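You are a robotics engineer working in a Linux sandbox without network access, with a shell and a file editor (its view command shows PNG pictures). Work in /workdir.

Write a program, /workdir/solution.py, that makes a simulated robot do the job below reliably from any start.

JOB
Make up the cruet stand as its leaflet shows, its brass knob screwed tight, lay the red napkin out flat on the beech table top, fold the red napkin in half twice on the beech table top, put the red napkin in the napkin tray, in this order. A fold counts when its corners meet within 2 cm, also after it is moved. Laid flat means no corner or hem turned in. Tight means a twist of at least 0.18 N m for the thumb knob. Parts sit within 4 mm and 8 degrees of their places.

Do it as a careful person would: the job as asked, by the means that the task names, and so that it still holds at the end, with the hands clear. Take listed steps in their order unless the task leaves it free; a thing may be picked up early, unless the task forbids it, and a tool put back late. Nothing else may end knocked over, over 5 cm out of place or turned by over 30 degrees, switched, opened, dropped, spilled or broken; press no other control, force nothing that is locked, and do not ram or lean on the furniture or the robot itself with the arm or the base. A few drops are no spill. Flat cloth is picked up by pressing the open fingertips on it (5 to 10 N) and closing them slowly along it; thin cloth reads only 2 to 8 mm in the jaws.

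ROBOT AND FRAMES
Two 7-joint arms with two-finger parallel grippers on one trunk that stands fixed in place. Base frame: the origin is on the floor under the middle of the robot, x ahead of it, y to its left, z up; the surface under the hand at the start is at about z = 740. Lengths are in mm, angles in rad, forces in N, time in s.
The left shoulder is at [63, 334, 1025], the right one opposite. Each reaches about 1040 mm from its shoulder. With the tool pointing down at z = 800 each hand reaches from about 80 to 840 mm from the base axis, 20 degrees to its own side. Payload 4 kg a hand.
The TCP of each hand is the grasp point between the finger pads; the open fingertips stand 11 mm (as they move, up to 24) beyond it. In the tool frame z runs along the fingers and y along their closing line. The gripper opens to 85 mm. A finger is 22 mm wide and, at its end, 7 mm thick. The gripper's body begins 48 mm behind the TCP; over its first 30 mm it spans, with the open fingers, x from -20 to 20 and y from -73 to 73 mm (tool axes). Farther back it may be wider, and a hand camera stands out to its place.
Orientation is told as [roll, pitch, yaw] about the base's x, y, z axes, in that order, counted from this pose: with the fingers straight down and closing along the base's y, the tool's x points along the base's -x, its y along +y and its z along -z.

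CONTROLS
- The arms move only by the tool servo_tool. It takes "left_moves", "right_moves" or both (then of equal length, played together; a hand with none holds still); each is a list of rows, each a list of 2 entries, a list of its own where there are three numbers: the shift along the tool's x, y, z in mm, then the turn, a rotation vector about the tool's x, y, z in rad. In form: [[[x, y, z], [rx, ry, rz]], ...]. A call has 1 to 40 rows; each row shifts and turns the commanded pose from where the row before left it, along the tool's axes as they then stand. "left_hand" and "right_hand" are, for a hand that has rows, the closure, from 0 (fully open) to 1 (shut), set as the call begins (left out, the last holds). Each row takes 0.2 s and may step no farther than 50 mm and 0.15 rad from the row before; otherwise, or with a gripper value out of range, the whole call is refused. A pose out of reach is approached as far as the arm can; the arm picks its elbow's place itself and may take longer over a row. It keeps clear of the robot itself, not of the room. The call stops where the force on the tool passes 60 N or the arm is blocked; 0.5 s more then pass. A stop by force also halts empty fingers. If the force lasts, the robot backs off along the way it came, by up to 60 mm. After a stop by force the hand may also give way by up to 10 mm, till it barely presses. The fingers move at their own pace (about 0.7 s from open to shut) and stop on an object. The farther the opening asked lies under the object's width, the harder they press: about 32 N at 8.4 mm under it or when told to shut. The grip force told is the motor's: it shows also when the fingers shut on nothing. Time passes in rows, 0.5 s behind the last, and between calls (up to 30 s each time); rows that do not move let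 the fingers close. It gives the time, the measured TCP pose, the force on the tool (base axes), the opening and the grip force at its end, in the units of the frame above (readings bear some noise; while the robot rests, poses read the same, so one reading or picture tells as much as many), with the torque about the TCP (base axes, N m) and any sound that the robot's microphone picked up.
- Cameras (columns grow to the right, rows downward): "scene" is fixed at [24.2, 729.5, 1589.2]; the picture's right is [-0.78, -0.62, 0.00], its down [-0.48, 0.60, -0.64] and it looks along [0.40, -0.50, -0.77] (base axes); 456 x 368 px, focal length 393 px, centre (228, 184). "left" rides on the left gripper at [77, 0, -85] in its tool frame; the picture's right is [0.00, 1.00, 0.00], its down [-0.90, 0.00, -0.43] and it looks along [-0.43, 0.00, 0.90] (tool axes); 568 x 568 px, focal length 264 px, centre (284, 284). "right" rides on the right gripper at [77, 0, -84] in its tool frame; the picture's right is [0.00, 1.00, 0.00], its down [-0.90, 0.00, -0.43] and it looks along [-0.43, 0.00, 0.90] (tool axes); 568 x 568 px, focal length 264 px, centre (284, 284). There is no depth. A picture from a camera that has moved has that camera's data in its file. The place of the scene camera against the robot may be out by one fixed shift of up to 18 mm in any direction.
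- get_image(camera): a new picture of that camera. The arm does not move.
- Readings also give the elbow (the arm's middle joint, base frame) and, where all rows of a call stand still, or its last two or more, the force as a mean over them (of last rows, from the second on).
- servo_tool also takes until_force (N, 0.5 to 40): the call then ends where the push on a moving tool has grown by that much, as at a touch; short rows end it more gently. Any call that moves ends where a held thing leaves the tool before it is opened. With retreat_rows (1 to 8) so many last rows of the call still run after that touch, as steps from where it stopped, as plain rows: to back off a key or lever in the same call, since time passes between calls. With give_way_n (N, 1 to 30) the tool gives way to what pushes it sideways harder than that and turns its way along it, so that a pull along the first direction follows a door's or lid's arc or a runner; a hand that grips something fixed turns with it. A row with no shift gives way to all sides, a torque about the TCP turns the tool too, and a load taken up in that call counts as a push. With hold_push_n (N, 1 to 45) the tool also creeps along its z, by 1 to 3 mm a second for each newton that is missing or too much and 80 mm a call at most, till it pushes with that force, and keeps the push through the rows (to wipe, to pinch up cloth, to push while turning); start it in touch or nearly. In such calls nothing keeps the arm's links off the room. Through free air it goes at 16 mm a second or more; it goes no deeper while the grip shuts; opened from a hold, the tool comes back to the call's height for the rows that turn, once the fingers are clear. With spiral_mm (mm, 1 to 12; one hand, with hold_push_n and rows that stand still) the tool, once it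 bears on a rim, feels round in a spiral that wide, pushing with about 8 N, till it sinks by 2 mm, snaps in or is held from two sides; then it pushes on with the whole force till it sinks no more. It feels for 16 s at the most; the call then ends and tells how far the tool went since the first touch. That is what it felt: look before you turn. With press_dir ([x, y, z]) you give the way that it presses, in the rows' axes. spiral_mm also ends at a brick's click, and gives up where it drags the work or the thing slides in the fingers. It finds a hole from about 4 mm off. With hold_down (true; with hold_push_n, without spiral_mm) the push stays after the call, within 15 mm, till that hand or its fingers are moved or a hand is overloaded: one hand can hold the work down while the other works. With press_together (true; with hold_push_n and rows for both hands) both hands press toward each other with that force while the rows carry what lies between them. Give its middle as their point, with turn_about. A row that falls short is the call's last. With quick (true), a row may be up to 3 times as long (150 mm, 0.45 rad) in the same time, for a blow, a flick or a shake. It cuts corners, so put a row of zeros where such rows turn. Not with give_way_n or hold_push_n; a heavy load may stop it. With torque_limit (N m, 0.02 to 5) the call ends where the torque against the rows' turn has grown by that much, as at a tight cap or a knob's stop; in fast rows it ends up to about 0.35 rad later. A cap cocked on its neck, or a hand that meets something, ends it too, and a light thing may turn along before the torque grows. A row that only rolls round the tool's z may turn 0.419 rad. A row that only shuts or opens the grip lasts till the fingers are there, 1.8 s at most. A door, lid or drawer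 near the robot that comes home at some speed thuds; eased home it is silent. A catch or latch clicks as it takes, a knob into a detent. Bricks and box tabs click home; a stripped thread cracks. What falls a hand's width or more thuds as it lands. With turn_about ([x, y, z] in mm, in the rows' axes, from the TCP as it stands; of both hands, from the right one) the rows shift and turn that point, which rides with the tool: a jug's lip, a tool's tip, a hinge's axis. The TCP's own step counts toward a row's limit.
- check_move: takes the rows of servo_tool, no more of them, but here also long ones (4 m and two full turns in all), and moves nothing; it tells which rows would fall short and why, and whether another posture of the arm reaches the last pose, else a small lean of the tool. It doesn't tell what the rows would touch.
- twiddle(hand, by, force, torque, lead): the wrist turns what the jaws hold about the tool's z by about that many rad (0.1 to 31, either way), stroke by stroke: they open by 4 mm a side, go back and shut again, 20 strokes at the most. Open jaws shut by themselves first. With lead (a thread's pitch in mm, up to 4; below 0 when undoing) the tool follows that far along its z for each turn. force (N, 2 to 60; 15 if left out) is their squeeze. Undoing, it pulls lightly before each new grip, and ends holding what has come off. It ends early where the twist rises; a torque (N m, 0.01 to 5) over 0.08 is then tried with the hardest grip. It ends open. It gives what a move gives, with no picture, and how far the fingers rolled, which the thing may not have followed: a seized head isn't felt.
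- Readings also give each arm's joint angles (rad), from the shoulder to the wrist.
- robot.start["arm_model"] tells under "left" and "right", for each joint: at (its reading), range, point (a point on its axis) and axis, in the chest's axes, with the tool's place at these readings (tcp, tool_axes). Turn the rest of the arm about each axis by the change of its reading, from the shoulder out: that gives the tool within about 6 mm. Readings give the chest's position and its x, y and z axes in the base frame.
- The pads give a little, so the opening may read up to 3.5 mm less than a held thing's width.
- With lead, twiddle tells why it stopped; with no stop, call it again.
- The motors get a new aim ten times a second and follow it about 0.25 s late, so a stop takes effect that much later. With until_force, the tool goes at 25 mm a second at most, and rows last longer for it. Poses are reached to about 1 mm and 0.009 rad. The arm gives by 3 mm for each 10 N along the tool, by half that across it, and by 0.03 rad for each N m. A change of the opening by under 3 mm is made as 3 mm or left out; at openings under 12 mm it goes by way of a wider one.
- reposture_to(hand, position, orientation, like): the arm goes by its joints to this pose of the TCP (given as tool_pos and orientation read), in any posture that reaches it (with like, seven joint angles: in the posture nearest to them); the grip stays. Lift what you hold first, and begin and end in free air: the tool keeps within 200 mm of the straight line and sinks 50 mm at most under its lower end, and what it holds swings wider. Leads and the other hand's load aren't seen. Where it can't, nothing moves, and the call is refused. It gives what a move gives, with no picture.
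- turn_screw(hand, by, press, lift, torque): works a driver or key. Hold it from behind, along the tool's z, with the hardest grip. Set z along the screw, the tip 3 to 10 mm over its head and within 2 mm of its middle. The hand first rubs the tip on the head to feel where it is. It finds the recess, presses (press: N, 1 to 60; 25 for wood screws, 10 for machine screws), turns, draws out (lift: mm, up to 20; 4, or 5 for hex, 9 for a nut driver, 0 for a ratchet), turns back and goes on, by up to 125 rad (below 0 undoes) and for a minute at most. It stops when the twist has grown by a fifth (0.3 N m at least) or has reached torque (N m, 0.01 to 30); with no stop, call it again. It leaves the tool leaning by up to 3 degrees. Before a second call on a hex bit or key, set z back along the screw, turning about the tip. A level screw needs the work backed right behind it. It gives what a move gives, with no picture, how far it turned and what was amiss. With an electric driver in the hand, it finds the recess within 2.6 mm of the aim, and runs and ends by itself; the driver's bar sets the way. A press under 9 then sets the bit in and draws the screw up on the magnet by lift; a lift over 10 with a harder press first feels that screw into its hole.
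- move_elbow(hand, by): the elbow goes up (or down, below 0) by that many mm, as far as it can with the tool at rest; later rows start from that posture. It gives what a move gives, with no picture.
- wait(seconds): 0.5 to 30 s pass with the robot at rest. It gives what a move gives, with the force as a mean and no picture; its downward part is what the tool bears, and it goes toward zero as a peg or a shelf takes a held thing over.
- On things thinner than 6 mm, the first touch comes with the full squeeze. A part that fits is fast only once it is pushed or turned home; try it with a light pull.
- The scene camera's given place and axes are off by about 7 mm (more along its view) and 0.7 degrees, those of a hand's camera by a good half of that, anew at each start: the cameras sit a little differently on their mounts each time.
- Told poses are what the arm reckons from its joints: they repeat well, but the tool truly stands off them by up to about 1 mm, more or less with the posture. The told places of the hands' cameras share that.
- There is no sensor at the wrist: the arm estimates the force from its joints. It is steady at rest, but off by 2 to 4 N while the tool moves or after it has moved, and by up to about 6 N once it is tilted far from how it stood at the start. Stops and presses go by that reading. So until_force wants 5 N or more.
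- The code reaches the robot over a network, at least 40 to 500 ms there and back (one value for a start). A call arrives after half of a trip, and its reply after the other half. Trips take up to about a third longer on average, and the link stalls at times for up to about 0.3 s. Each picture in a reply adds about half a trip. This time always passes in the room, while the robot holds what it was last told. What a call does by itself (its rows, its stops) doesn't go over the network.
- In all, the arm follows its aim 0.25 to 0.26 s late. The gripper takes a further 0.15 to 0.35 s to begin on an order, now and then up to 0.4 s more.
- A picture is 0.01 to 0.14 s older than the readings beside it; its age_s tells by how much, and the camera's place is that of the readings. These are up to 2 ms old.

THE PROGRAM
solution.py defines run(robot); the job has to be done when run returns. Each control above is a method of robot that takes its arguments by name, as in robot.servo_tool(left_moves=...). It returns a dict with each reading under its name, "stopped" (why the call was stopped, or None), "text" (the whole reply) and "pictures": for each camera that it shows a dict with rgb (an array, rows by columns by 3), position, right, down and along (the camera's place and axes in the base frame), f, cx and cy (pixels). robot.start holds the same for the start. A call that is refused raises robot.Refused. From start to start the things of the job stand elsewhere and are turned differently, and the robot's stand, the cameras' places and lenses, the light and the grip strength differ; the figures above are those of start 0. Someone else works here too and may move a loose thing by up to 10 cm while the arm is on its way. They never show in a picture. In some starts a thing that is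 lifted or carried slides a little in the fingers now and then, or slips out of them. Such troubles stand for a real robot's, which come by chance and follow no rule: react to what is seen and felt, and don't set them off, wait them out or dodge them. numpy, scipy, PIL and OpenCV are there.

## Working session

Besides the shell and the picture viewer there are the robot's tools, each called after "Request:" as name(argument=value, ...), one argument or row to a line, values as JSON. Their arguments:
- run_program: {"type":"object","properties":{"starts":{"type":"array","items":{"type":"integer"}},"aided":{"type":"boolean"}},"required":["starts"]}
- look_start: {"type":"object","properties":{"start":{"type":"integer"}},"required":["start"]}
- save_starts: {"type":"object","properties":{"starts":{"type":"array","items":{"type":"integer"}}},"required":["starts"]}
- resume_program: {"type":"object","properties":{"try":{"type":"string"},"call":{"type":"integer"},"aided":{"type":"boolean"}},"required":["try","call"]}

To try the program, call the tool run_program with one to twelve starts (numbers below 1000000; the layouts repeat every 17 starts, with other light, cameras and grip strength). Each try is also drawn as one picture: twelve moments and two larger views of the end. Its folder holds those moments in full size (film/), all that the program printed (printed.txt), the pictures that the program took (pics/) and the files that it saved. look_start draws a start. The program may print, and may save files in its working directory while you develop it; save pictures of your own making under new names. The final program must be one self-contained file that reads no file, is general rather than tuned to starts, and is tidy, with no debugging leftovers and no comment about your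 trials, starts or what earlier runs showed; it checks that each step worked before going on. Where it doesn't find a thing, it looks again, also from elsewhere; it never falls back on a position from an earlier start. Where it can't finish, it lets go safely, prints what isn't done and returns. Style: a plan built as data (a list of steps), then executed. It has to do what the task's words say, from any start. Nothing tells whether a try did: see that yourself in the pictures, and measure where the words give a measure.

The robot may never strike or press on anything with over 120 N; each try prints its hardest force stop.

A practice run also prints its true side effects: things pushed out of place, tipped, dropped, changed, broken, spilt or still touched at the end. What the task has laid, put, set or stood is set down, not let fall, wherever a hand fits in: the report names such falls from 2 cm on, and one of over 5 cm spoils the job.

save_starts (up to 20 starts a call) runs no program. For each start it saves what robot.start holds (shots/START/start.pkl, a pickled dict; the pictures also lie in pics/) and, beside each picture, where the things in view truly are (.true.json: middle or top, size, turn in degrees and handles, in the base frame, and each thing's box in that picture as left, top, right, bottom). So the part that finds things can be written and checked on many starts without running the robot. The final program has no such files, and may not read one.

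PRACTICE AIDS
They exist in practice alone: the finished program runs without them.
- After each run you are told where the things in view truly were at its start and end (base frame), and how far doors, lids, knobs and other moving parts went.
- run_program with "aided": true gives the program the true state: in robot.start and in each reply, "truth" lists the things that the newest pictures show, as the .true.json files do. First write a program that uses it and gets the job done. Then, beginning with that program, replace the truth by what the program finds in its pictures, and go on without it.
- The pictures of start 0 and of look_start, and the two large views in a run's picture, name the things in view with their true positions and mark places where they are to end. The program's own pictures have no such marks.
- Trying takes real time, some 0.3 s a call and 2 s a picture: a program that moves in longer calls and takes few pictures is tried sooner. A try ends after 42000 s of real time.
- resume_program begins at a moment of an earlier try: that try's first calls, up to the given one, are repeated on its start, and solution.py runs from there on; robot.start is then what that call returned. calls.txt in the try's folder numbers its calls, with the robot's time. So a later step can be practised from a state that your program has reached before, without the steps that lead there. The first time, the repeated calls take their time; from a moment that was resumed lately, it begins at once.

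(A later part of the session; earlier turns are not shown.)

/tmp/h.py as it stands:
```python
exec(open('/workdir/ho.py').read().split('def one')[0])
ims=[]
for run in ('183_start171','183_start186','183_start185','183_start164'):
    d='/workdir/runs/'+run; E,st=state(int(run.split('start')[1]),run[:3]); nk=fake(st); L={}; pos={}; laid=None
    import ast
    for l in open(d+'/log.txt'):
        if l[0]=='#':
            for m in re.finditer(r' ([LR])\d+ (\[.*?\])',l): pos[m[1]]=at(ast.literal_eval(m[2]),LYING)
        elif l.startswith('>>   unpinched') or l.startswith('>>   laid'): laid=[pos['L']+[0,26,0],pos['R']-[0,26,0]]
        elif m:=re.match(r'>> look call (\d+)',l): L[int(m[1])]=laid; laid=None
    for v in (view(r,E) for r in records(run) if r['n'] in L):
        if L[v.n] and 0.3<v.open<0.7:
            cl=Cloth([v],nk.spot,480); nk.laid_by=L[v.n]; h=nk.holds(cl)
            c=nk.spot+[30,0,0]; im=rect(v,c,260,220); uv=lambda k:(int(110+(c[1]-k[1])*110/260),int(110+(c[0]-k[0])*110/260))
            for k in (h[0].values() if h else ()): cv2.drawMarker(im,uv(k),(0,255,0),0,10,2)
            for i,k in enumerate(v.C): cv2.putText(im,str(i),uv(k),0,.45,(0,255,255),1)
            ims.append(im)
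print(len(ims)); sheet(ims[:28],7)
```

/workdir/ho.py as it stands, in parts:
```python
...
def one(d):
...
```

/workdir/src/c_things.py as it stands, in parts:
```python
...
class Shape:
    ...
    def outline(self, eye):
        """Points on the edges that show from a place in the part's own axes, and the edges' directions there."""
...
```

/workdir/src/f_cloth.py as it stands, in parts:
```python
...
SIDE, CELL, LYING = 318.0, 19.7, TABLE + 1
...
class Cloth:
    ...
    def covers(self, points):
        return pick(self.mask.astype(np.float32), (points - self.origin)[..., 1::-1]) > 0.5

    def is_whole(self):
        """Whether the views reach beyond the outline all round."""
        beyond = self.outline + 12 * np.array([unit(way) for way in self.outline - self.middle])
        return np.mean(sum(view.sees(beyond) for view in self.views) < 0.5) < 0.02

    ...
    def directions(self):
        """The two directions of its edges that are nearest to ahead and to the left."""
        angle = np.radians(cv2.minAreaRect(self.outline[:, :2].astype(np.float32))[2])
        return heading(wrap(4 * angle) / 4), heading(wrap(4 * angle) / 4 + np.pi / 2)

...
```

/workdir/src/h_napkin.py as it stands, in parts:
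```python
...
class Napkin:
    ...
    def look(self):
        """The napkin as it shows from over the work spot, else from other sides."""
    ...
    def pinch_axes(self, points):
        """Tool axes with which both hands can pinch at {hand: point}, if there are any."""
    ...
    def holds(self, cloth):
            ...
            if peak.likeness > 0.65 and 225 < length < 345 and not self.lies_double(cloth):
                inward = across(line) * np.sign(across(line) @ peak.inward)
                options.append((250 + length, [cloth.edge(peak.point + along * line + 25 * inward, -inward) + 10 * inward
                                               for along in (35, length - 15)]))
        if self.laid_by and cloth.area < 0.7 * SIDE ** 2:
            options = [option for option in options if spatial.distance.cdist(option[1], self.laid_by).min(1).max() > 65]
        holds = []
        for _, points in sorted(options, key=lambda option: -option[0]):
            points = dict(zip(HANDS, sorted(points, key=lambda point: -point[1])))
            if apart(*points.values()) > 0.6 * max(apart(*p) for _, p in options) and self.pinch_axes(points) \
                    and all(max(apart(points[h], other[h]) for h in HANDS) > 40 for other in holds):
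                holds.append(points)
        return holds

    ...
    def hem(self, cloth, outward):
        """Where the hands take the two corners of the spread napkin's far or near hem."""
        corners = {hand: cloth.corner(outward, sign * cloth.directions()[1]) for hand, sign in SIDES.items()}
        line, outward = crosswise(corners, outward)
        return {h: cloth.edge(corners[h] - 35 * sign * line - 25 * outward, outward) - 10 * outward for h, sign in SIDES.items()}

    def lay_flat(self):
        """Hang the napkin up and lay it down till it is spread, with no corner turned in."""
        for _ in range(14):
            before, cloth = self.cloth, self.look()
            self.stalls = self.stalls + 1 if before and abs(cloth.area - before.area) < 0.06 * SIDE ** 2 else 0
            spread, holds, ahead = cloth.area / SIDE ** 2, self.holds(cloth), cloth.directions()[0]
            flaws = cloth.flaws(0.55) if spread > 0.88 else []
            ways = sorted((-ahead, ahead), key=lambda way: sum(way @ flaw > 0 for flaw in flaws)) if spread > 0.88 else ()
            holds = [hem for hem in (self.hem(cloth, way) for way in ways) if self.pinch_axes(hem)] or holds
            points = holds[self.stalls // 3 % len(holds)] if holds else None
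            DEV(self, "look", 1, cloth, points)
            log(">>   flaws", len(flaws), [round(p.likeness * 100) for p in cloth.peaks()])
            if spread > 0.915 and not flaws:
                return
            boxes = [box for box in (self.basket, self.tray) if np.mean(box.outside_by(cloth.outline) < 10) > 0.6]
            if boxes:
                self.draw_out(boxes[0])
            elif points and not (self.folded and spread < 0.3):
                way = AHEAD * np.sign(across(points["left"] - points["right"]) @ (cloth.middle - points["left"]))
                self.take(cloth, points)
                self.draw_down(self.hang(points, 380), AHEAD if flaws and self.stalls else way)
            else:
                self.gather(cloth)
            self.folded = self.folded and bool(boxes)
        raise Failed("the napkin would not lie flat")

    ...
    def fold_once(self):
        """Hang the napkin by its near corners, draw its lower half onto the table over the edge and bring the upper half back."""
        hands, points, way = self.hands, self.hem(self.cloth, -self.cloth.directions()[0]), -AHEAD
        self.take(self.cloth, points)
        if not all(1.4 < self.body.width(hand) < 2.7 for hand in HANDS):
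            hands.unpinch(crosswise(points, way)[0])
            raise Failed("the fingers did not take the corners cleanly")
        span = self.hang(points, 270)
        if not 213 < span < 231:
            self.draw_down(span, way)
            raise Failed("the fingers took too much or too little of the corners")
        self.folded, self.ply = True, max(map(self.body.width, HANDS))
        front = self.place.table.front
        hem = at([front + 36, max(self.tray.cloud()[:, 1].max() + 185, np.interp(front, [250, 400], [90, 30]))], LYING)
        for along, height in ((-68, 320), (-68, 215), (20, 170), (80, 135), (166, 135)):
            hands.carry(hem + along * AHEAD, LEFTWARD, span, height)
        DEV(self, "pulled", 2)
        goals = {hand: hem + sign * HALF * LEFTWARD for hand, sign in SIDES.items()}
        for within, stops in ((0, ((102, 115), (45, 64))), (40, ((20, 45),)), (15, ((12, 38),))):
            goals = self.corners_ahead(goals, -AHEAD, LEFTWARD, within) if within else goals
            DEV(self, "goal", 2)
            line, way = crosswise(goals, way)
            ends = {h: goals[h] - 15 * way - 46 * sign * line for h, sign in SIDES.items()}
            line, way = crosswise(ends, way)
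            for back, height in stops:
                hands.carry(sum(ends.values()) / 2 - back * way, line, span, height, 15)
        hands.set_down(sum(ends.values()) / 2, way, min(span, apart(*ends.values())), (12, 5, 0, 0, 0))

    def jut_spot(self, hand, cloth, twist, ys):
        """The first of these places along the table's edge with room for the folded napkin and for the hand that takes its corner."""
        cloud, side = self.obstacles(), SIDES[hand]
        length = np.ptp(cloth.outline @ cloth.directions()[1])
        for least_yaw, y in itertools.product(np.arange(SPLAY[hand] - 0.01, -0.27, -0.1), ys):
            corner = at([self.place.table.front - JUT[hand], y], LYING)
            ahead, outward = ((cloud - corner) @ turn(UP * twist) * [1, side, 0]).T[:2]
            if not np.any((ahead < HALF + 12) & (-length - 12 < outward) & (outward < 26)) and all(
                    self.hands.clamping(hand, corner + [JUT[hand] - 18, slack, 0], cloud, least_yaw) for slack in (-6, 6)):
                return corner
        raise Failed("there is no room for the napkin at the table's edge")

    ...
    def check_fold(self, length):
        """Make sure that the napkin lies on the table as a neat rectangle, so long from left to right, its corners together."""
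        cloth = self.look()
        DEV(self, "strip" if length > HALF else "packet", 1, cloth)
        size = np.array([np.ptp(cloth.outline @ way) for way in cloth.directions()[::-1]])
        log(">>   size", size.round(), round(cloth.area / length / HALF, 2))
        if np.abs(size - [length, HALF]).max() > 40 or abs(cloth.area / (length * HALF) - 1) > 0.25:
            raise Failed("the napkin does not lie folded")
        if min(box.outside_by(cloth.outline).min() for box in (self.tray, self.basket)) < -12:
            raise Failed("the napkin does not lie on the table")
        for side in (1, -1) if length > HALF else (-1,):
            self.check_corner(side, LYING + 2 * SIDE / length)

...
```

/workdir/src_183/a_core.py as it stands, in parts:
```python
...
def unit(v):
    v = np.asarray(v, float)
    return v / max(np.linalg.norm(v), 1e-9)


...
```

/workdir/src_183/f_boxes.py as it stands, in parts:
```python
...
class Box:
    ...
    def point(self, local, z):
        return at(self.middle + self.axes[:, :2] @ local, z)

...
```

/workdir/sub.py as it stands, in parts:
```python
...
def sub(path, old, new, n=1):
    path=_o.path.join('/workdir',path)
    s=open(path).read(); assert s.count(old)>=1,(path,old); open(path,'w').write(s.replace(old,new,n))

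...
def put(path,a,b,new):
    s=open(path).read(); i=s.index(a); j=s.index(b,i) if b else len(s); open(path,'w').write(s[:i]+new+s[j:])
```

View /workdir/v/a.png

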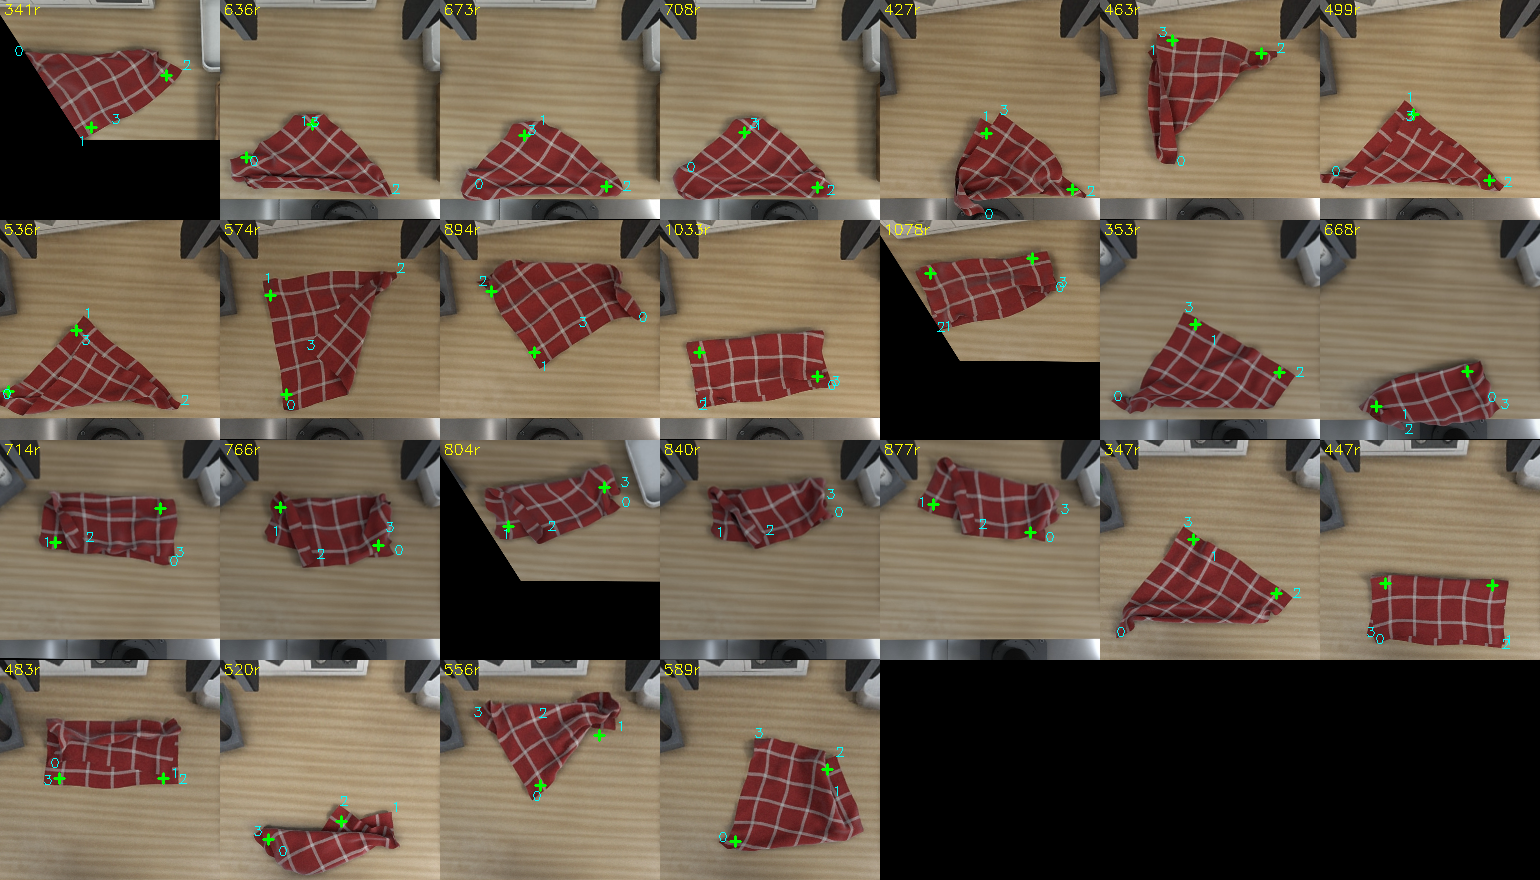

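```bash
cd /workdir; cat > /tmp/e.py <<'E'
exec(open('/workdir/sub.py').read())
N='/workdir/src/h_napkin.py'; F='/workdir/src/f_cloth.py'
sub(F,'''    def is_whole(self):''','''    def onto(self, point):
        """The point itself if it is on the cloth, else one just inside the outline."""
        nearest = self.outline[np.argmin(np.linalg.norm(self.outline - point, axis=1))]
        return point if self.covers(point[None])[0] else nearest + 8 * unit(self.middle - nearest)

    def size(self):
        """How far it reaches from left to right, and from near to far."""
        return np.array([np.ptp(self.outline @ way) for way in self.directions()[::-1]])

    def is_whole(self):''')
sub(N,"size = np.array([np.ptp(cloth.outline @ way) for way in cloth.directions()[::-1]])","size = cloth.size()",2)
sub(N,"length = np.ptp(cloth.outline @ cloth.directions()[1])","length = cloth.size()[0]")
sub(N,"sorted(points, key=lambda point: -point[1])))","sorted(map(cloth.onto, points), key=lambda point: -point[1])))")
put(N,'    def lay_flat(self):','''            points = holds[self.stalls''','''    def hems(self, cloth, flaws):
        """The hems to lift the napkin by: if it is spread, the sound one first; if it lies as a strip, the open one."""
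        ahead, (length, depth), ways = cloth.directions()[0], cloth.size(), []
        if cloth.area > 0.88 * SIDE ** 2:
            ways = sorted((-ahead, ahead), key=lambda way: sum(way @ flaw > 0 for flaw in flaws))
        elif length > 270 and depth < 210 and cloth.area > 0.77 * length * depth:
            ways = [ahead * np.sign(ahead @ (cloth.middle - self.laid_by[0])) if self.laid_by else -ahead]
        return [hem for hem in (self.hem(cloth, way) for way in ways) if self.pinch_axes(hem)]

    def lay_flat(self):
        """Hang the napkin up and lay it down till it is spread, with no corner turned in."""
        for _ in range(14):
            before, cloth = self.cloth, self.look()
            self.stalls = self.stalls + 1 if before and abs(cloth.area - before.area) < 0.06 * SIDE ** 2 else 0
            spread = cloth.area / SIDE ** 2
            flaws = cloth.flaws(0.55) if spread > 0.88 else []
            holds = self.hems(cloth, flaws) or self.holds(cloth)
''')
sub(N,'''        self.folded, self.ply = True, max(''','''        self.folded, self.laid_by, self.ply = True, None, max(''')
E
python3 /tmp/e.py; sed -i 's/h=nk.holds(cl)$/h=nk.hems(cl,[]) or nk.holds(cl)/; s/nk.laid_by=L\[v.n\];/nk.laid_by=None if v.n in (1033,447) else L[v.n];/; s/sheet(ims\[:28\],7)/sheet([cv2.resize(i,(170,170),interpolation=cv2.INTER_AREA) for i in ims[10:26]],8)/' /tmp/h.py; timeout 400 python3 /tmp/h.py; python3 fin.py; S=0 ./mk.sh exp/dv2.py exp/full.py
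```

```text
25
unused: []
undefined: set() lines 2557 widest 142
```

View /workdir/v/a.png

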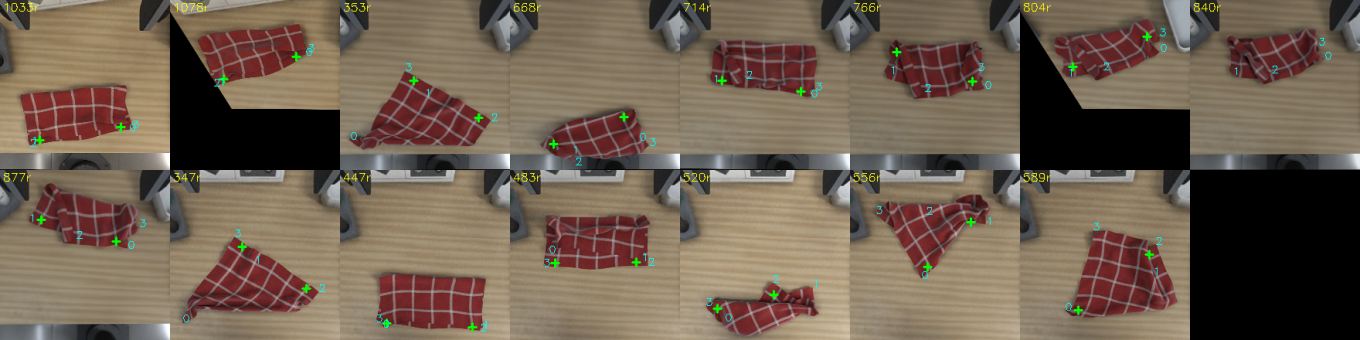

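Request:
run_program(
  starts=[180,183,187,188,189,190,191,192,193,195,196,198],
  aided=true,
)

```text
start 180: the program ran to its end; ended at 2423 s after 1062 calls; force stops 0; side effects: none; picture: runs/184_start180/film.png
truly, at the start (base frame, mm): cruet stand middle [633.0, 317.0, 803.0], turned -4.0 degrees; handle post middle [464.0, 329.0, 796.0], turned -92.0 degrees; salt shaker middle [339.0, 191.0, 778.0], turned -53.0 degrees; pepper shaker middle [556.0, 151.0, 778.0], turned -170.0 degrees; sesame oil cruet middle [529.0, 69.0, 784.0], turned -12.0 degrees; rice vinegar cruet middle [448.0, 1.0, 784.0], turned 9.0 degrees; thumb knob middle [353.0, 390.0, 751.0], turned -68.0 degrees; red napkin middle [722.0, -320.0, 770.0], its own corners [[682.0, -197.0, 759.0], [629.0, -376.0, 756.0], [782.0, -439.0, 757.0], [809.0, -262.0, 757.0]], 32% lying open; beech table top top [648.0, -50.0, 740.0], turned -90.0 degrees; napkin tray top [458.0, -370.0, 745.0], turned -90.0 degrees; napkin tray middle [458.0, -370.0, 754.0], turned -90.0 degrees; peg board middle [434.0, 330.0, 755.0], turned -92.0 degrees; linen basket middle [721.0, -321.0, 758.0], turned -100.0 degrees; leaflet middle [869.0, 173.0, 873.0], turned -87.0 degrees
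truly, at the end (base frame, mm): cruet stand middle [631.0, 340.0, 803.0], turned -8.0 degrees; handle post middle [632.0, 339.0, 810.0], turned -87.0 degrees; salt shaker middle [587.0, 306.0, 790.0], turned -19.0 degrees; pepper shaker middle [664.0, 297.0, 790.0], turned -37.0 degrees; sesame oil cruet middle [597.0, 384.0, 796.0], turned -83.0 degrees; rice vinegar cruet middle [676.0, 373.0, 796.0], turned -137.0 degrees; thumb knob middle [631.0, 340.0, 865.0], turned -45.0 degrees; red napkin middle [403.0, 33.0, 747.0], its own corners [[366.0, -85.0, 744.0], [299.0, -25.0, 741.0], [499.0, 185.0, 745.0], [327.0, 191.0, 749.0]], 49% lying open; peg board middle [434.0, 330.0, 755.0], turned -92.0 degrees; napkin tray middle [458.0, -370.0, 754.0], turned -90.0 degrees; leaflet middle [869.0, 173.0, 873.0], turned -87.0 degrees; linen basket middle [721.0, -321.0, 758.0], turned -100.0 degrees
Trouble with 'make room on the beech top': stopped in row 1 (left hand): the held thing left the tool; the commanded pose is now the measured one
Trouble with 'check the first fold': the corners of the napkin do not meet
Trouble with 'check the first fold': the corners of the napkin do not meet

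start 183: the program ran to its end; ended at 2367 s after 1053 calls; force stops 0; side effects: tt napkin is still touched; picture: runs/184_start183/film.png
truly, at the start (base frame, mm): cruet stand middle [671.0, 417.0, 803.0], turned 101.0 degrees; handle post middle [466.0, 494.0, 796.0], turned -102.0 degrees; salt shaker middle [585.0, 541.0, 778.0], turned -48.0 degrees; pepper shaker middle [565.0, 174.0, 778.0], turned 53.0 degrees; sesame oil cruet middle [415.0, 179.0, 784.0], turned 151.0 degrees; rice vinegar cruet middle [404.0, 423.0, 784.0], turned 0.0 degrees; thumb knob middle [404.0, 589.0, 751.0], turned 107.0 degrees; red napkin middle [766.0, -114.0, 770.0], its own corners [[735.0, 12.0, 759.0], [669.0, -163.0, 756.0], [816.0, -238.0, 757.0], [857.0, -63.0, 757.0]], 32% lying open; beech table top top [698.0, 100.0, 740.0], turned -90.0 degrees; napkin tray top [508.0, -220.0, 745.0], turned -90.0 degrees; napkin tray middle [508.0, -220.0, 754.0], turned -90.0 degrees; peg board middle [436.0, 500.0, 755.0], turned -102.0 degrees; linen basket middle [764.0, -115.0, 758.0], turned -104.0 degrees
truly, at the end (base frame, mm): cruet stand middle [674.0, 487.0, 803.0], turned 111.0 degrees; handle post middle [673.0, 487.0, 810.0], turned -108.0 degrees; salt shaker middle [725.0, 464.0, 790.0], turned 105.0 degrees; pepper shaker middle [697.0, 537.0, 790.0], turned -63.0 degrees; sesame oil cruet middle [651.0, 436.0, 796.0], turned -146.0 degrees; rice vinegar cruet middle [624.0, 510.0, 796.0], turned -19.0 degrees; thumb knob middle [674.0, 487.0, 865.0], turned 86.0 degrees; red napkin middle [569.0, 204.0, 757.0], its own corners [[456.0, 323.0, 785.0], [712.0, 350.0, 741.0], [692.0, 62.0, 742.0], [458.0, 97.0, 783.0]], 71%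 lying open; beech table top top [698.0, 100.0, 740.0], turned -90.0 degrees; napkin tray top [508.0, -220.0, 745.0], turned -90.0 degrees; peg board middle [436.0, 500.0, 755.0], turned -102.0 degrees; napkin tray middle [508.0, -220.0, 754.0], turned -90.0 degrees; linen basket middle [764.0, -115.0, 758.0], turned -104.0 degrees; leaflet middle [921.0, 282.0, 873.0], turned -86.0 degrees
Trouble with 'make room on the beech top': stopped in row 8 (left hand): the held thing left the tool; the commanded pose is now the measured one
Trouble with 'fold the napkin in half': the fingers took too much or too little of the corners
Trouble with 'fold the napkin in half': the fingers took too much or too little of the corners

start 187: the program ran to its end; ended at 2280 s after 1242 calls; force stops 0; side effects: tt napkin is still touched; picture: runs/184_start187/film.png
truly, at the start (base frame, mm): cruet stand middle [625.0, 358.0, 803.0], turned -108.0 degrees; handle post middle [487.0, 543.0, 796.0], turned -90.0 degrees; salt shaker middle [344.0, 370.0, 778.0], turned -42.0 degrees; pepper shaker middle [376.0, 288.0, 778.0], turned 62.0 degrees; sesame oil cruet middle [481.0, 378.0, 784.0], turned -110.0 degrees; rice vinegar cruet middle [376.0, 443.0, 784.0], turned -11.0 degrees; thumb knob middle [441.0, 585.0, 751.0], turned -153.0 degrees; red napkin middle [765.0, -213.0, 770.0], its own corners [[749.0, -84.0, 759.0], [663.0, -251.0, 756.0], [801.0, -341.0, 757.0], [862.0, -172.0, 757.0]], 32% lying open; beech table top top [648.0, 100.0, 740.0], turned -90.0 degrees; napkin tray top [458.0, -220.0, 745.0], turned -90.0 degrees; peg board middle [457.0, 543.0, 755.0], turned -90.0 degrees; napkin tray middle [458.0, -220.0, 754.0],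 turned -90.0 degrees; leaflet middle [848.0, 332.0, 873.0], turned -89.0 degrees
truly, at the end (base frame, mm): cruet stand middle [621.0, 490.0, 803.0], turned -108.0 degrees; handle post middle [621.0, 490.0, 810.0], turned -68.0 degrees; salt shaker middle [596.0, 539.0, 790.0], turned -103.0 degrees; pepper shaker middle [572.0, 466.0, 790.0], turned 85.0 degrees; sesame oil cruet middle [671.0, 514.0, 796.0], turned 100.0 degrees; rice vinegar cruet middle [646.0, 441.0, 796.0], turned 116.0 degrees; thumb knob middle [621.0, 490.0, 865.0], turned -124.0 degrees; red napkin middle [586.0, 118.0, 809.0], its own corners [[533.0, 262.0, 889.0], [518.0, 3.0, 896.0], [665.0, -47.0, 741.0], [672.0, 256.0, 741.0]], 50% lying open; beech table top top [648.0, 100.0, 740.0], turned -90.0 degrees; napkin tray top [458.0, -220.0, 745.0], turned -90.0 degrees; napkin tray middle [458.0, -220.0, 754.0], turned -90.0 degrees; leaflet middle [848.0, 332.0, 873.0], turned -89.0 degrees; peg board middle [457.0, 543.0, 755.0], turned -90.0 degrees; linen basket middle [763.0, -213.0, 758.0], turned -111.0 degrees
Trouble with 'check the second fold': the corners of the napkin do not meet
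Trouble with 'fold the napkin in half': the fingers did not take the corners cleanly
Trouble with 'check the first fold': the corners of the napkin do not meet
Trouble with 'check the first fold': the corners of the napkin do not meet
Trouble with 'fold the napkin in half': the fingers took too much or too little of the corners
Trouble with 'fold the napkin in half': the fingers took too much or too little of the corners
Trouble with 'fold the napkin in half': the fingers took too much or too little of the corners
Trouble with 'fold the napkin in half': the fingers took too much or too little of the corners

start 188: the program ran to its end; ended at 1940 s after 958 calls; force stops 1, the hardest at 68 N; side effects: none; picture: runs/184_start188/film.png
truly, at the start (base frame, mm): cruet stand middle [659.0, 187.0, 803.0], turned -142.0 degrees; handle post middle [492.0, 449.0, 796.0], turned -94.0 degrees; salt shaker middle [414.0, 209.0, 778.0], turned 176.0 degrees; pepper shaker middle [530.0, 344.0, 778.0], turned -1.0 degrees; sesame oil cruet middle [402.0, 363.0, 784.0], turned -102.0 degrees; rice vinegar cruet middle [408.0, 119.0, 784.0], turned 19.0 degrees; thumb knob middle [589.0, 456.0, 751.0], turned 152.0 degrees; red napkin middle [741.0, -240.0, 770.0], its own corners [[677.0, -126.0, 759.0], [661.0, -313.0, 756.0], [822.0, -345.0, 757.0], [815.0, -165.0, 757.0]], 33% lying open; beech table top top [698.0, 50.0, 740.0], turned -90.0 degrees; napkin tray top [508.0, -270.0, 745.0], turned -90.0 degrees; napkin tray middle [508.0, -270.0, 754.0], turned -90.0 degrees; peg board middle [462.0, 451.0, 755.0], turned -94.0 degrees; linen basket middle [740.0, -241.0, 758.0], turned -89.0 degrees
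truly, at the end (base frame, mm): cruet stand middle [707.0, 252.0, 803.0], turned -132.0 degrees; handle post middle [706.0, 252.0, 810.0], turned -21.0 degrees; salt shaker middle [703.0, 307.0, 790.0], turned 81.0 degrees; pepper shaker middle [652.0, 250.0, 790.0], turned 1.0 degrees; sesame oil cruet middle [761.0, 254.0, 796.0], turned 88.0 degrees; rice vinegar cruet middle [728.0, 177.0, 784.0], turned -158.0 degrees; thumb knob middle [707.0, 252.0, 865.0], turned 119.0 degrees; red napkin middle [512.0, -279.0, 750.0], its own corners [[426.0, -336.0, 754.0], [435.0, -344.0, 748.0], [424.0, -343.0, 752.0], [425.0, -344.0, 755.0]], 26% lying open; napkin tray top [508.0, -270.0, 745.0], turned -90.0 degrees; peg board middle [462.0, 451.0, 755.0], turned -94.0 degrees; napkin tray middle [508.0, -270.0, 754.0], turned -90.0 degrees; splash collar middle [473.0, -565.0, 753.0], turned -90.0 degrees
Trouble with 'lay the napkin out flat': stopped in row 4 (right hand): the force on the tool passed its limit at 68 N (the readings are from after the stop); the commanded pose is now the measured one
All steps are done.

start 189: the program ran to its end; ended at 2285 s after 1221 calls; force stops 0; side effects: tt napkin is still touched; picture: runs/184_start189/film.png
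truly, at the start (base frame, mm): cruet stand middle [568.0, 281.0, 803.0], turned -31.0 degrees; handle post middle [463.0, 506.0, 796.0], turned -82.0 degrees; salt shaker middle [351.0, 174.0, 778.0], turned -4.0 degrees; pepper shaker middle [368.0, 572.0, 778.0], turned -167.0 degrees; sesame oil cruet middle [409.0, 251.0, 784.0], turned 179.0 degrees; rice vinegar cruet middle [576.0, 489.0, 784.0], turned 133.0 degrees; thumb knob middle [425.0, 579.0, 751.0], turned -160.0 degrees; red napkin middle [774.0, -151.0, 770.0], its own corners [[703.0, -42.0, 759.0], [700.0, -229.0, 756.0], [863.0, -250.0, 757.0], [843.0, -71.0, 757.0]], 32% lying open; beech table top top [648.0, 100.0, 740.0], turned -90.0 degrees; napkin tray top [458.0, -220.0, 745.0], turned -90.0 degrees; napkin tray middle [458.0, -220.0, 754.0], turned -90.0 degrees; peg board middle [434.0, 502.0, 755.0], turned -82.0 degrees; linen basket middle [773.0, -152.0, 758.0], turned -85.0 degrees; leaflet middle [861.0, 324.0, 873.0], turned -87.0 degrees
truly, at the end (base frame, mm): cruet stand middle [593.0, 495.0, 803.0], turned 64.0 degrees; handle post middle [593.0, 494.0, 810.0], turned -4.0 degrees; salt shaker middle [610.0, 443.0, 790.0], turned 94.0 degrees; pepper shaker middle [646.0, 512.0, 790.0], turned 35.0 degrees; sesame oil cruet middle [540.0, 477.0, 796.0], turned -165.0 degrees; rice vinegar cruet middle [575.0, 547.0, 796.0], turned 59.0 degrees; thumb knob middle [593.0, 495.0, 865.0], turned -111.0 degrees; red napkin middle [573.0, 165.0, 747.0], its own corners [[505.0, 72.0, 741.0], [616.0, 323.0, 752.0], [424.0, 198.0, 741.0], [516.0, 19.0, 741.0]], 45% lying open; beech table top top [648.0, 100.0, 740.0], turned -90.0 degrees; napkin tray top [458.0, -220.0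, 745.0], turned -90.0 degrees; leaflet middle [861.0, 324.0, 873.0], turned -87.0 degrees; linen basket middle [772.0, -150.0, 758.0], turned -85.0 degrees; peg board middle [434.0, 502.0, 755.0], turned -82.0 degrees; napkin tray middle [458.0, -220.0, 754.0], turned -90.0 degrees
Trouble with 'put the salt shaker in its well': the salt shaker has slid in the fingers
Trouble with 'check the second fold': the corners of the napkin do not meet
Trouble with 'check the napkin in the tray': the corners of the napkin do not meet
Trouble with 'check the second fold': the corners of the napkin do not meet

start 190: the program ran to its end; ended at 2104 s after 1084 calls; force stops 0; side effects: none; picture: runs/184_start190/film.png
truly, at the start (base frame, mm): cruet stand middle [580.0, 233.0, 803.0], turned 65.0 degrees; handle post middle [446.0, 401.0, 796.0], turned -91.0 degrees; salt shaker middle [618.0, 411.0, 778.0], turned 162.0 degrees; pepper shaker middle [351.0, 205.0, 778.0], turned 147.0 degrees; sesame oil cruet middle [357.0, 575.0, 784.0], turned 18.0 degrees; rice vinegar cruet middle [540.0, 532.0, 784.0], turned 27.0 degrees; thumb knob middle [414.0, 284.0, 751.0], turned 123.0 degrees; red napkin middle [733.0, -199.0, 770.0], its own corners [[739.0, -69.0, 759.0], [627.0, -219.0, 756.0], [747.0, -331.0, 757.0], [835.0, -175.0, 757.0]], 32% lying open; beech table top top [598.0, 100.0, 740.0], turned -90.0 degrees; napkin tray top [408.0, -220.0, 745.0], turned -90.0 degrees; napkin tray middle [408.0, -220.0, 754.0], turned -90.0 degrees; peg board middle [416.0, 402.0, 755.0], turned -91.0 degrees; leaflet middle [807.0, 312.0, 873.0], turned -86.0 degrees; linen basket middle [732.0, -199.0, 758.0], turned -121.0 degrees
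truly, at the end (base frame, mm): cruet stand middle [585.0, 494.0, 803.0], turned 64.0 degrees; handle post middle [585.0, 494.0, 810.0], turned -77.0 degrees; salt shaker middle [604.0, 443.0, 790.0], turned -86.0 degrees; pepper shaker middle [638.0, 513.0, 790.0], turned -33.0 degrees; sesame oil cruet middle [534.0, 477.0, 796.0], turned 70.0 degrees; rice vinegar cruet middle [567.0, 547.0, 796.0], turned -48.0 degrees; thumb knob middle [585.0, 494.0, 865.0], turned 113.0 degrees; red napkin middle [397.0, -221.0, 749.0], its own corners [[318.0, -306.0, 746.0], [322.0, -302.0, 751.0], [322.0, -289.0, 752.0], [315.0, -278.0, 754.0]], 27% lying open; beech table top top [598.0, 100.0, 740.0], turned -90.0 degrees; napkin tray top [408.0, -220.0, 745.0], turned -90.0 degrees; peg board middle [416.0, 402.0, 755.0], turned -91.0 degrees; splash collar middle [373.0, -515.0, 753.0], turned -90.0 degrees; napkin tray middle [408.0, -220.0, 754.0], turned -90.0 degrees; enamel pot middle [548.0, -635.0, 781.0], turned -90.0 degrees; leaflet middle [807.0, 312.0, 873.0], turned -86.0 degrees
All steps are done.
Trouble with 'lay the napkin out flat': the napkin is not in the right hand
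Trouble with 'lay the napkin out flat': the napkin is no longer where it was
Trouble with 'lay the napkin out flat': the napkin is no longer where it was
Trouble with 'lay the napkin out flat': the napkin is no longer where it was
All steps are done.

start 191: the program ran to its end; ended at 2158 s after 1114 calls; force stops 1, the hardest at 64 N; side effects: tt napkin is still touched; picture: runs/184_start191/film.png
truly, at the start (base frame, mm): cruet stand middle [565.0, 253.0, 803.0], turned -69.0 degrees; handle post middle [419.0, 491.0, 796.0], turned -93.0 degrees; salt shaker middle [400.0, 207.0, 778.0], turned 45.0 degrees; pepper shaker middle [279.0, 488.0, 778.0], turned 118.0 degrees; sesame oil cruet middle [468.0, 397.0, 784.0], turned -160.0 degrees; rice vinegar cruet middle [373.0, 306.0, 784.0], turned 91.0 degrees; thumb knob middle [346.0, 537.0, 756.0], turned 165.0 degrees; red napkin middle [661.0, -243.0, 770.0], its own corners [[610.0, -124.0, 759.0], [573.0, -307.0, 756.0], [730.0, -357.0, 757.0], [742.0, -178.0, 757.0]], 32% lying open; beech table top top [598.0, 50.0, 740.0], turned -90.0 degrees; napkin tray top [408.0, -270.0, 745.0], turned -90.0 degrees; peg board middle [389.0, 492.0, 755.0], turned -93.0 degrees; leaflet middle [800.0, 292.0, 873.0], turned -86.0 degrees; napkin tray middle [408.0, -270.0, 754.0], turned -90.0 degrees; linen basket middle [659.0, -244.0, 758.0], turned -95.0 degrees
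truly, at the end (base frame, mm): cruet stand middle [563.0, 250.0, 803.0], turned -60.0 degrees; handle post middle [563.0, 251.0, 810.0], turned -82.0 degrees; salt shaker middle [509.0, 264.0, 790.0], turned 39.0 degrees; pepper shaker middle [564.0, 214.0, 785.0], turned -53.0 degrees; sesame oil cruet middle [577.0, 303.0, 796.0], turned 95.0 degrees; rice vinegar cruet middle [615.0, 237.0, 796.0], turned -120.0 degrees; thumb knob middle [563.0, 250.0, 865.0], turned 166.0 degrees; red napkin middle [358.0, 122.0, 745.0], its own corners [[426.0, 12.0, 753.0], [315.0, -80.0, 754.0], [399.0, 160.0, 741.0], [310.0, 276.0, 741.0]], 48% lying open; napkin tray top [409.0, -274.0, 745.0], turned -89.0 degrees; peg board middle [389.0, 492.0, 755.0], turned -93.0 degrees; napkin tray middle [409.0, -274.0, 754.0], turned -89.0 degrees; leaflet middle [800.0, 292.0, 873.0], turned -86.0 degrees; linen basket middle [664.0, -281.0, 758.0], turned -92.0 degrees
All steps are done.
Trouble with 'lay the napkin out flat': the right hand cannot reach [345.  85. 799.]
Trouble with 'lay the napkin out flat': stopped in row 3 (left hand): the force on the tool passed its limit at 64 N (the readings are from after the stop); the commanded pose is now the measured one
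Trouble with 'lay the napkin out flat': stopped in row 1 (left hand): the arm was blocked (hand on the other arm); the commanded pose is now the measured one
Trouble with 'lay the napkin out flat': the napkin is not in the left hand
Trouble with 'lay the napkin out flat': the right hand cannot reach [373.  89. 799.]

start 192: the program ran to its end; ended at 2136 s after 1176 calls; force stops 0; side effects: tt napkin is still touched; picture: runs/184_start192/film.png
truly, at the start (base frame, mm): cruet stand middle [660.0, 368.0, 803.0], turned 120.0 degrees; handle post middle [409.0, 408.0, 796.0], turned -94.0 degrees; salt shaker middle [703.0, 171.0, 778.0], turned -126.0 degrees; pepper shaker middle [574.0, 91.0, 778.0], turned 171.0 degrees; sesame oil cruet middle [377.0, 173.0, 784.0], turned -54.0 degrees; rice vinegar cruet middle [369.0, 282.0, 784.0], turned -117.0 degrees; thumb knob middle [306.0, 410.0, 751.0], turned -31.0 degrees; red napkin middle [753.0, -267.0, 770.0], its own corners [[737.0, -138.0, 759.0], [651.0, -304.0, 756.0], [788.0, -395.0, 757.0], [850.0, -227.0, 757.0]], 32% lying open; beech table top top [648.0, 0.0, 740.0], turned -90.0 degrees; napkin tray top [458.0, -320.0, 745.0], turned -90.0 degrees; napkin tray middle [458.0, -320.0, 754.0], turned -90.0 degrees; peg board middle [379.0, 410.0, 755.0], turned -94.0 degrees; linen basket middle [752.0, -267.0, 758.0], turned -111.0 degrees; leaflet middle [885.0, 261.0, 873.0], turned -90.0 degrees
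truly, at the end (base frame, mm): cruet stand middle [661.0, 394.0, 803.0], turned 123.0 degrees; handle post middle [661.0, 394.0, 810.0], turned -80.0 degrees; salt shaker middle [715.0, 382.0, 790.0], turned 47.0 degrees; pepper shaker middle [672.0, 448.0, 790.0], turned 67.0 degrees; sesame oil cruet middle [650.0, 341.0, 796.0], turned 19.0 degrees; rice vinegar cruet middle [607.0, 406.0, 796.0], turned -107.0 degrees; thumb knob middle [661.0, 394.0, 865.0], turned -44.0 degrees; red napkin middle [513.0, 64.0, 945.0], its own corners [[465.0, 207.0, 1075.0], [531.0, 193.0, 783.0], [479.0, -95.0, 817.0], [464.0, -32.0, 1058.0]], 19% lying open; beech table top top [648.0, 0.0, 740.0], turned -90.0 degrees; napkin tray top [458.0, -320.0, 745.0], turned -90.0 degrees; peg board middle [379.0, 410.0, 755.0], turned -94.0 degrees
Trouble with 'check the first fold': the corners of the napkin do not meet
Trouble with 'check the first fold': the corners of the napkin do not meet
Trouble with 'check the first fold': the corners of the napkin do not meet
Trouble with 'check the first fold': the corners of the napkin do not meet

start 193: the program ran to its end; ended at 2160 s after 1127 calls; force stops 0; side effects: tt napkin is still touched; picture: runs/184_start193/film.png
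truly, at the start (base frame, mm): cruet stand middle [614.0, 238.0, 803.0], turned -89.0 degrees; handle post middle [415.0, 352.0, 796.0], turned -95.0 degrees; salt shaker middle [335.0, 126.0, 778.0], turned -148.0 degrees; pepper shaker middle [453.0, 258.0, 778.0], turned 80.0 degrees; sesame oil cruet middle [471.0, 168.0, 784.0], turned 32.0 degrees; rice vinegar cruet middle [530.0, 38.0, 784.0], turned -152.0 degrees; thumb knob middle [401.0, 398.0, 751.0], turned -5.0 degrees; red napkin middle [812.0, -315.0, 770.0], its own corners [[823.0, -186.0, 759.0], [705.0, -331.0, 756.0], [821.0, -448.0, 757.0], [915.0, -295.0, 757.0]], 32% lying open; beech table top top [648.0, -50.0, 740.0], turned -90.0 degrees; napkin tray top [458.0, -370.0, 745.0], turned -90.0 degrees; napkin tray middle [458.0, -370.0, 754.0], turned -90.0 degrees; peg board middle [385.0, 355.0, 755.0], turned -95.0 degrees; leaflet middle [868.0, 214.0, 873.0], turned -89.0 degrees
truly, at the end (base frame, mm): cruet stand middle [611.0, 346.0, 803.0], turned -90.0 degrees; handle post middle [612.0, 347.0, 810.0], turned -82.0 degrees; salt shaker middle [573.0, 386.0, 790.0], turned 123.0 degrees; pepper shaker middle [572.0, 307.0, 790.0], turned 126.0 degrees; sesame oil cruet middle [650.0, 385.0, 796.0], turned -102.0 degrees; rice vinegar cruet middle [650.0, 306.0, 796.0], turned -16.0 degrees; thumb knob middle [611.0, 346.0, 865.0], turned 65.0 degrees; red napkin middle [510.0, 19.0, 966.0], its own corners [[469.0, 140.0, 1058.0], [474.0, -81.0, 1073.0], [544.0, -139.0, 837.0], [526.0, 163.0, 819.0]], 19% lying open; beech table top top [648.0, -50.0, 740.0], turned -90.0 degrees; napkin tray top [458.0, -370.0, 745.0], turned -90.0 degrees; peg board middle [385.0, 355.0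, 755.0], turned -95.0 degrees
All steps are done.
Trouble with 'lay the napkin out flat': the napkin is not in the right hand

start 195: the program ran to its end; ended at 2266 s after 1188 calls; force stops 0; side effects: tt napkin is still touched; picture: runs/184_start195/film.png
truly, at the start (base frame, mm): cruet stand middle [722.0, 333.0, 803.0], turned 86.0 degrees; handle post middle [576.0, 414.0, 796.0], turned -94.0 degrees; salt shaker middle [560.0, 324.0, 778.0], turned 139.0 degrees; pepper shaker middle [465.0, 137.0, 778.0], turned -166.0 degrees; sesame oil cruet middle [462.0, 338.0, 784.0], turned 166.0 degrees; rice vinegar cruet middle [605.0, 94.0, 784.0], turned 30.0 degrees; thumb knob middle [544.0, 172.0, 751.0], turned 118.0 degrees; red napkin middle [842.0, -280.0, 770.0], its own corners [[729.0, -217.0, 759.0], [812.0, -384.0, 756.0], [966.0, -328.0, 757.0], [867.0, -178.0, 757.0]], 32% lying open; beech table top top [748.0, 0.0, 740.0], turned -90.0 degrees; napkin tray top [558.0, -320.0, 745.0], turned -90.0 degrees; napkin tray middle [558.0, -320.0, 754.0], turned -90.0 degrees; linen basket middle [841.0, -282.0, 758.0], turned -57.0 degrees; peg board middle [546.0, 416.0, 755.0], turned -94.0 degrees
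truly, at the end (base frame, mm): cruet stand middle [721.0, 394.0, 803.0], turned 85.0 degrees; handle post middle [721.0, 394.0, 810.0], turned -118.0 degrees; salt shaker middle [757.0, 352.0, 790.0], turned -78.0 degrees; pepper shaker middle [763.0, 430.0, 790.0], turned 52.0 degrees; sesame oil cruet middle [679.0, 358.0, 796.0], turned -134.0 degrees; rice vinegar cruet middle [686.0, 436.0, 796.0], turned -22.0 degrees; thumb knob middle [721.0, 394.0, 865.0], turned 130.0 degrees; red napkin middle [725.0, -26.0, 899.0], its own corners [[743.0, -4.0, 827.0], [689.0, -47.0, 1060.0], [668.0, -41.0, 817.0], [796.0, -59.0, 741.0]], 17% lying open; napkin tray top [558.0, -320.0, 745.0], turned -90.0 degrees; peg board middle [546.0, 416.0, 755.0], turned -94.0 degrees
Trouble with 'lay the napkin out flat': the napkin is not in the left hand
Trouble with 'check the second fold': the corners of the napkin do not meet
All steps are done.
Trouble with 'lay the napkin out flat': the napkin is not in the left hand

start 196: the program ran to its end; ended at 2302 s after 1244 calls; force stops 0; side effects: none; picture: runs/184_start196/film.png
truly, at the start (base frame, mm): cruet stand middle [713.0, 286.0, 803.0], turned -107.0 degrees; handle post middle [474.0, 369.0, 796.0], turned -90.0 degrees; salt shaker middle [661.0, 56.0, 778.0], turned -145.0 degrees; pepper shaker middle [393.0, 155.0, 778.0], turned 102.0 degrees; sesame oil cruet middle [511.0, 15.0, 784.0], turned -92.0 degrees; rice vinegar cruet middle [544.0, 281.0, 784.0], turned -110.0 degrees; thumb knob middle [389.0, 411.0, 756.0], turned -48.0 degrees; red napkin middle [860.0, -357.0, 770.0], its own corners [[746.0, -296.0, 759.0], [832.0, -462.0, 756.0], [985.0, -403.0,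 757.0], [883.0, -255.0, 757.0]], 32% lying open; beech table top top [698.0, -50.0, 740.0], turned -90.0 degrees; napkin tray top [508.0, -370.0, 745.0], turned -90.0 degrees; peg board middle [444.0, 369.0, 755.0], turned -90.0 degrees; napkin tray middle [508.0, -370.0, 754.0], turned -90.0 degrees; leaflet middle [928.0, 187.0, 873.0], turned -88.0 degrees
truly, at the end (base frame, mm): cruet stand middle [712.0, 346.0, 803.0], turned -107.0 degrees; handle post middle [713.0, 346.0, 810.0], turned -90.0 degrees; salt shaker middle [686.0, 395.0, 790.0], turned 154.0 degrees; pepper shaker middle [664.0, 320.0, 790.0], turned 132.0 degrees; sesame oil cruet middle [760.0, 372.0, 796.0], turned 119.0 degrees; rice vinegar cruet middle [737.0, 297.0, 796.0], turned 2.0 degrees; thumb knob middle [712.0, 346.0, 865.0], turned -30.0 degrees; red napkin middle [499.0, -375.0, 752.0], its own corners [[427.0, -454.0, 750.0], [417.0, -448.0, 748.0], [420.0, -452.0, 748.0], [434.0, -447.0, 753.0]], 26% lying open; napkin tray top [508.0, -370.0, 745.0], turned -90.0 degrees; napkin tray middle [508.0, -370.0, 754.0], turned -90.0 degrees; peg board middle [444.0, 369.0, 755.0], turned -90.0 degrees; splash collar middle [473.0, -665.0, 753.0], turned -90.0 degrees
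All steps are done.
All steps are done.
All steps are done.

start 198: the program ran to its end; ended at 2277 s after 1092 calls; force stops 0; side effects: tt napkin is still touched; picture: runs/184_start198/film.png
truly, at the start (base frame, mm): cruet stand middle [611.0, 259.0, 803.0], turned -75.0 degrees; handle post middle [358.0, 446.0, 796.0], turned -90.0 degrees; salt shaker middle [397.0, 312.0, 778.0], turned -30.0 degrees; pepper shaker middle [563.0, 85.0, 778.0], turned 154.0 degrees; sesame oil cruet middle [321.0, 279.0, 784.0], turned -99.0 degrees; rice vinegar cruet middle [333.0, 134.0, 784.0], turned 38.0 degrees; thumb knob middle [450.0, 394.0, 751.0], turned -83.0 degrees; red napkin middle [721.0, -228.0, 770.0], its own corners [[686.0, -103.0, 759.0], [625.0, -281.0, 756.0], [775.0, -350.0, 757.0], [810.0, -174.0, 757.0]], 32% lying open; beech table top top [598.0, 0.0, 740.0], turned -90.0 degrees; napkin tray top [408.0, -320.0, 745.0], turned -90.0 degrees; napkin tray middle [408.0, -320.0, 754.0], turned -90.0 degrees; linen basket middle [719.0, -229.0, 758.0], turned -102.0 degrees; peg board middle [328.0, 446.0, 755.0], turned -90.0 degrees; leaflet middle [827.0, 230.0, 873.0], turned -90.0 degrees
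truly, at the end (base frame, mm): cruet stand middle [610.0, 391.0, 803.0], turned -75.0 degrees; handle post middle [609.0, 391.0, 810.0], turned -97.0 degrees; salt shaker middle [562.0, 418.0, 790.0], turned -37.0 degrees; pepper shaker middle [583.0, 343.0, 790.0], turned -93.0 degrees; sesame oil cruet middle [636.0, 438.0, 796.0], turned 126.0 degrees; rice vinegar cruet middle [657.0, 364.0, 796.0], turned -178.0 degrees; thumb knob middle [610.0, 391.0, 865.0], turned -119.0 degrees; red napkin middle [487.0, 96.0, 765.0], its own corners [[634.0, 224.0, 741.0], [564.0, -32.0, 741.0], [448.0, -8.0, 784.0], [419.0, 224.0, 773.0]], 64% lying open; napkin tray top [408.0, -320.0, 745.0], turned -90.0 degrees; peg board middle [328.0, 446.0, 755.0], turned -90.0 degrees; napkin tray middle [408.0, -320.0, 754.0], turned -90.0 degrees; linen basket middle [719.0, -229.0, 758.0], turned -102.0 degrees; leaflet middle [827.0, 230.0, 873.0], turned -90.0 degrees
Trouble with 'put the rice vinegar cruet in its well': the rice vinegar cruet does not sit in its place
Trouble with 'put the pepper shaker in its well': the pepper shaker has turned in the fingers
Trouble with 'lay the napkin out flat': the napkin is not in the right hand
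Trouble with 'check the second fold': the corners of the napkin do not meet
Trouble with 'lay the napkin out flat': the napkin is not in the right hand
```

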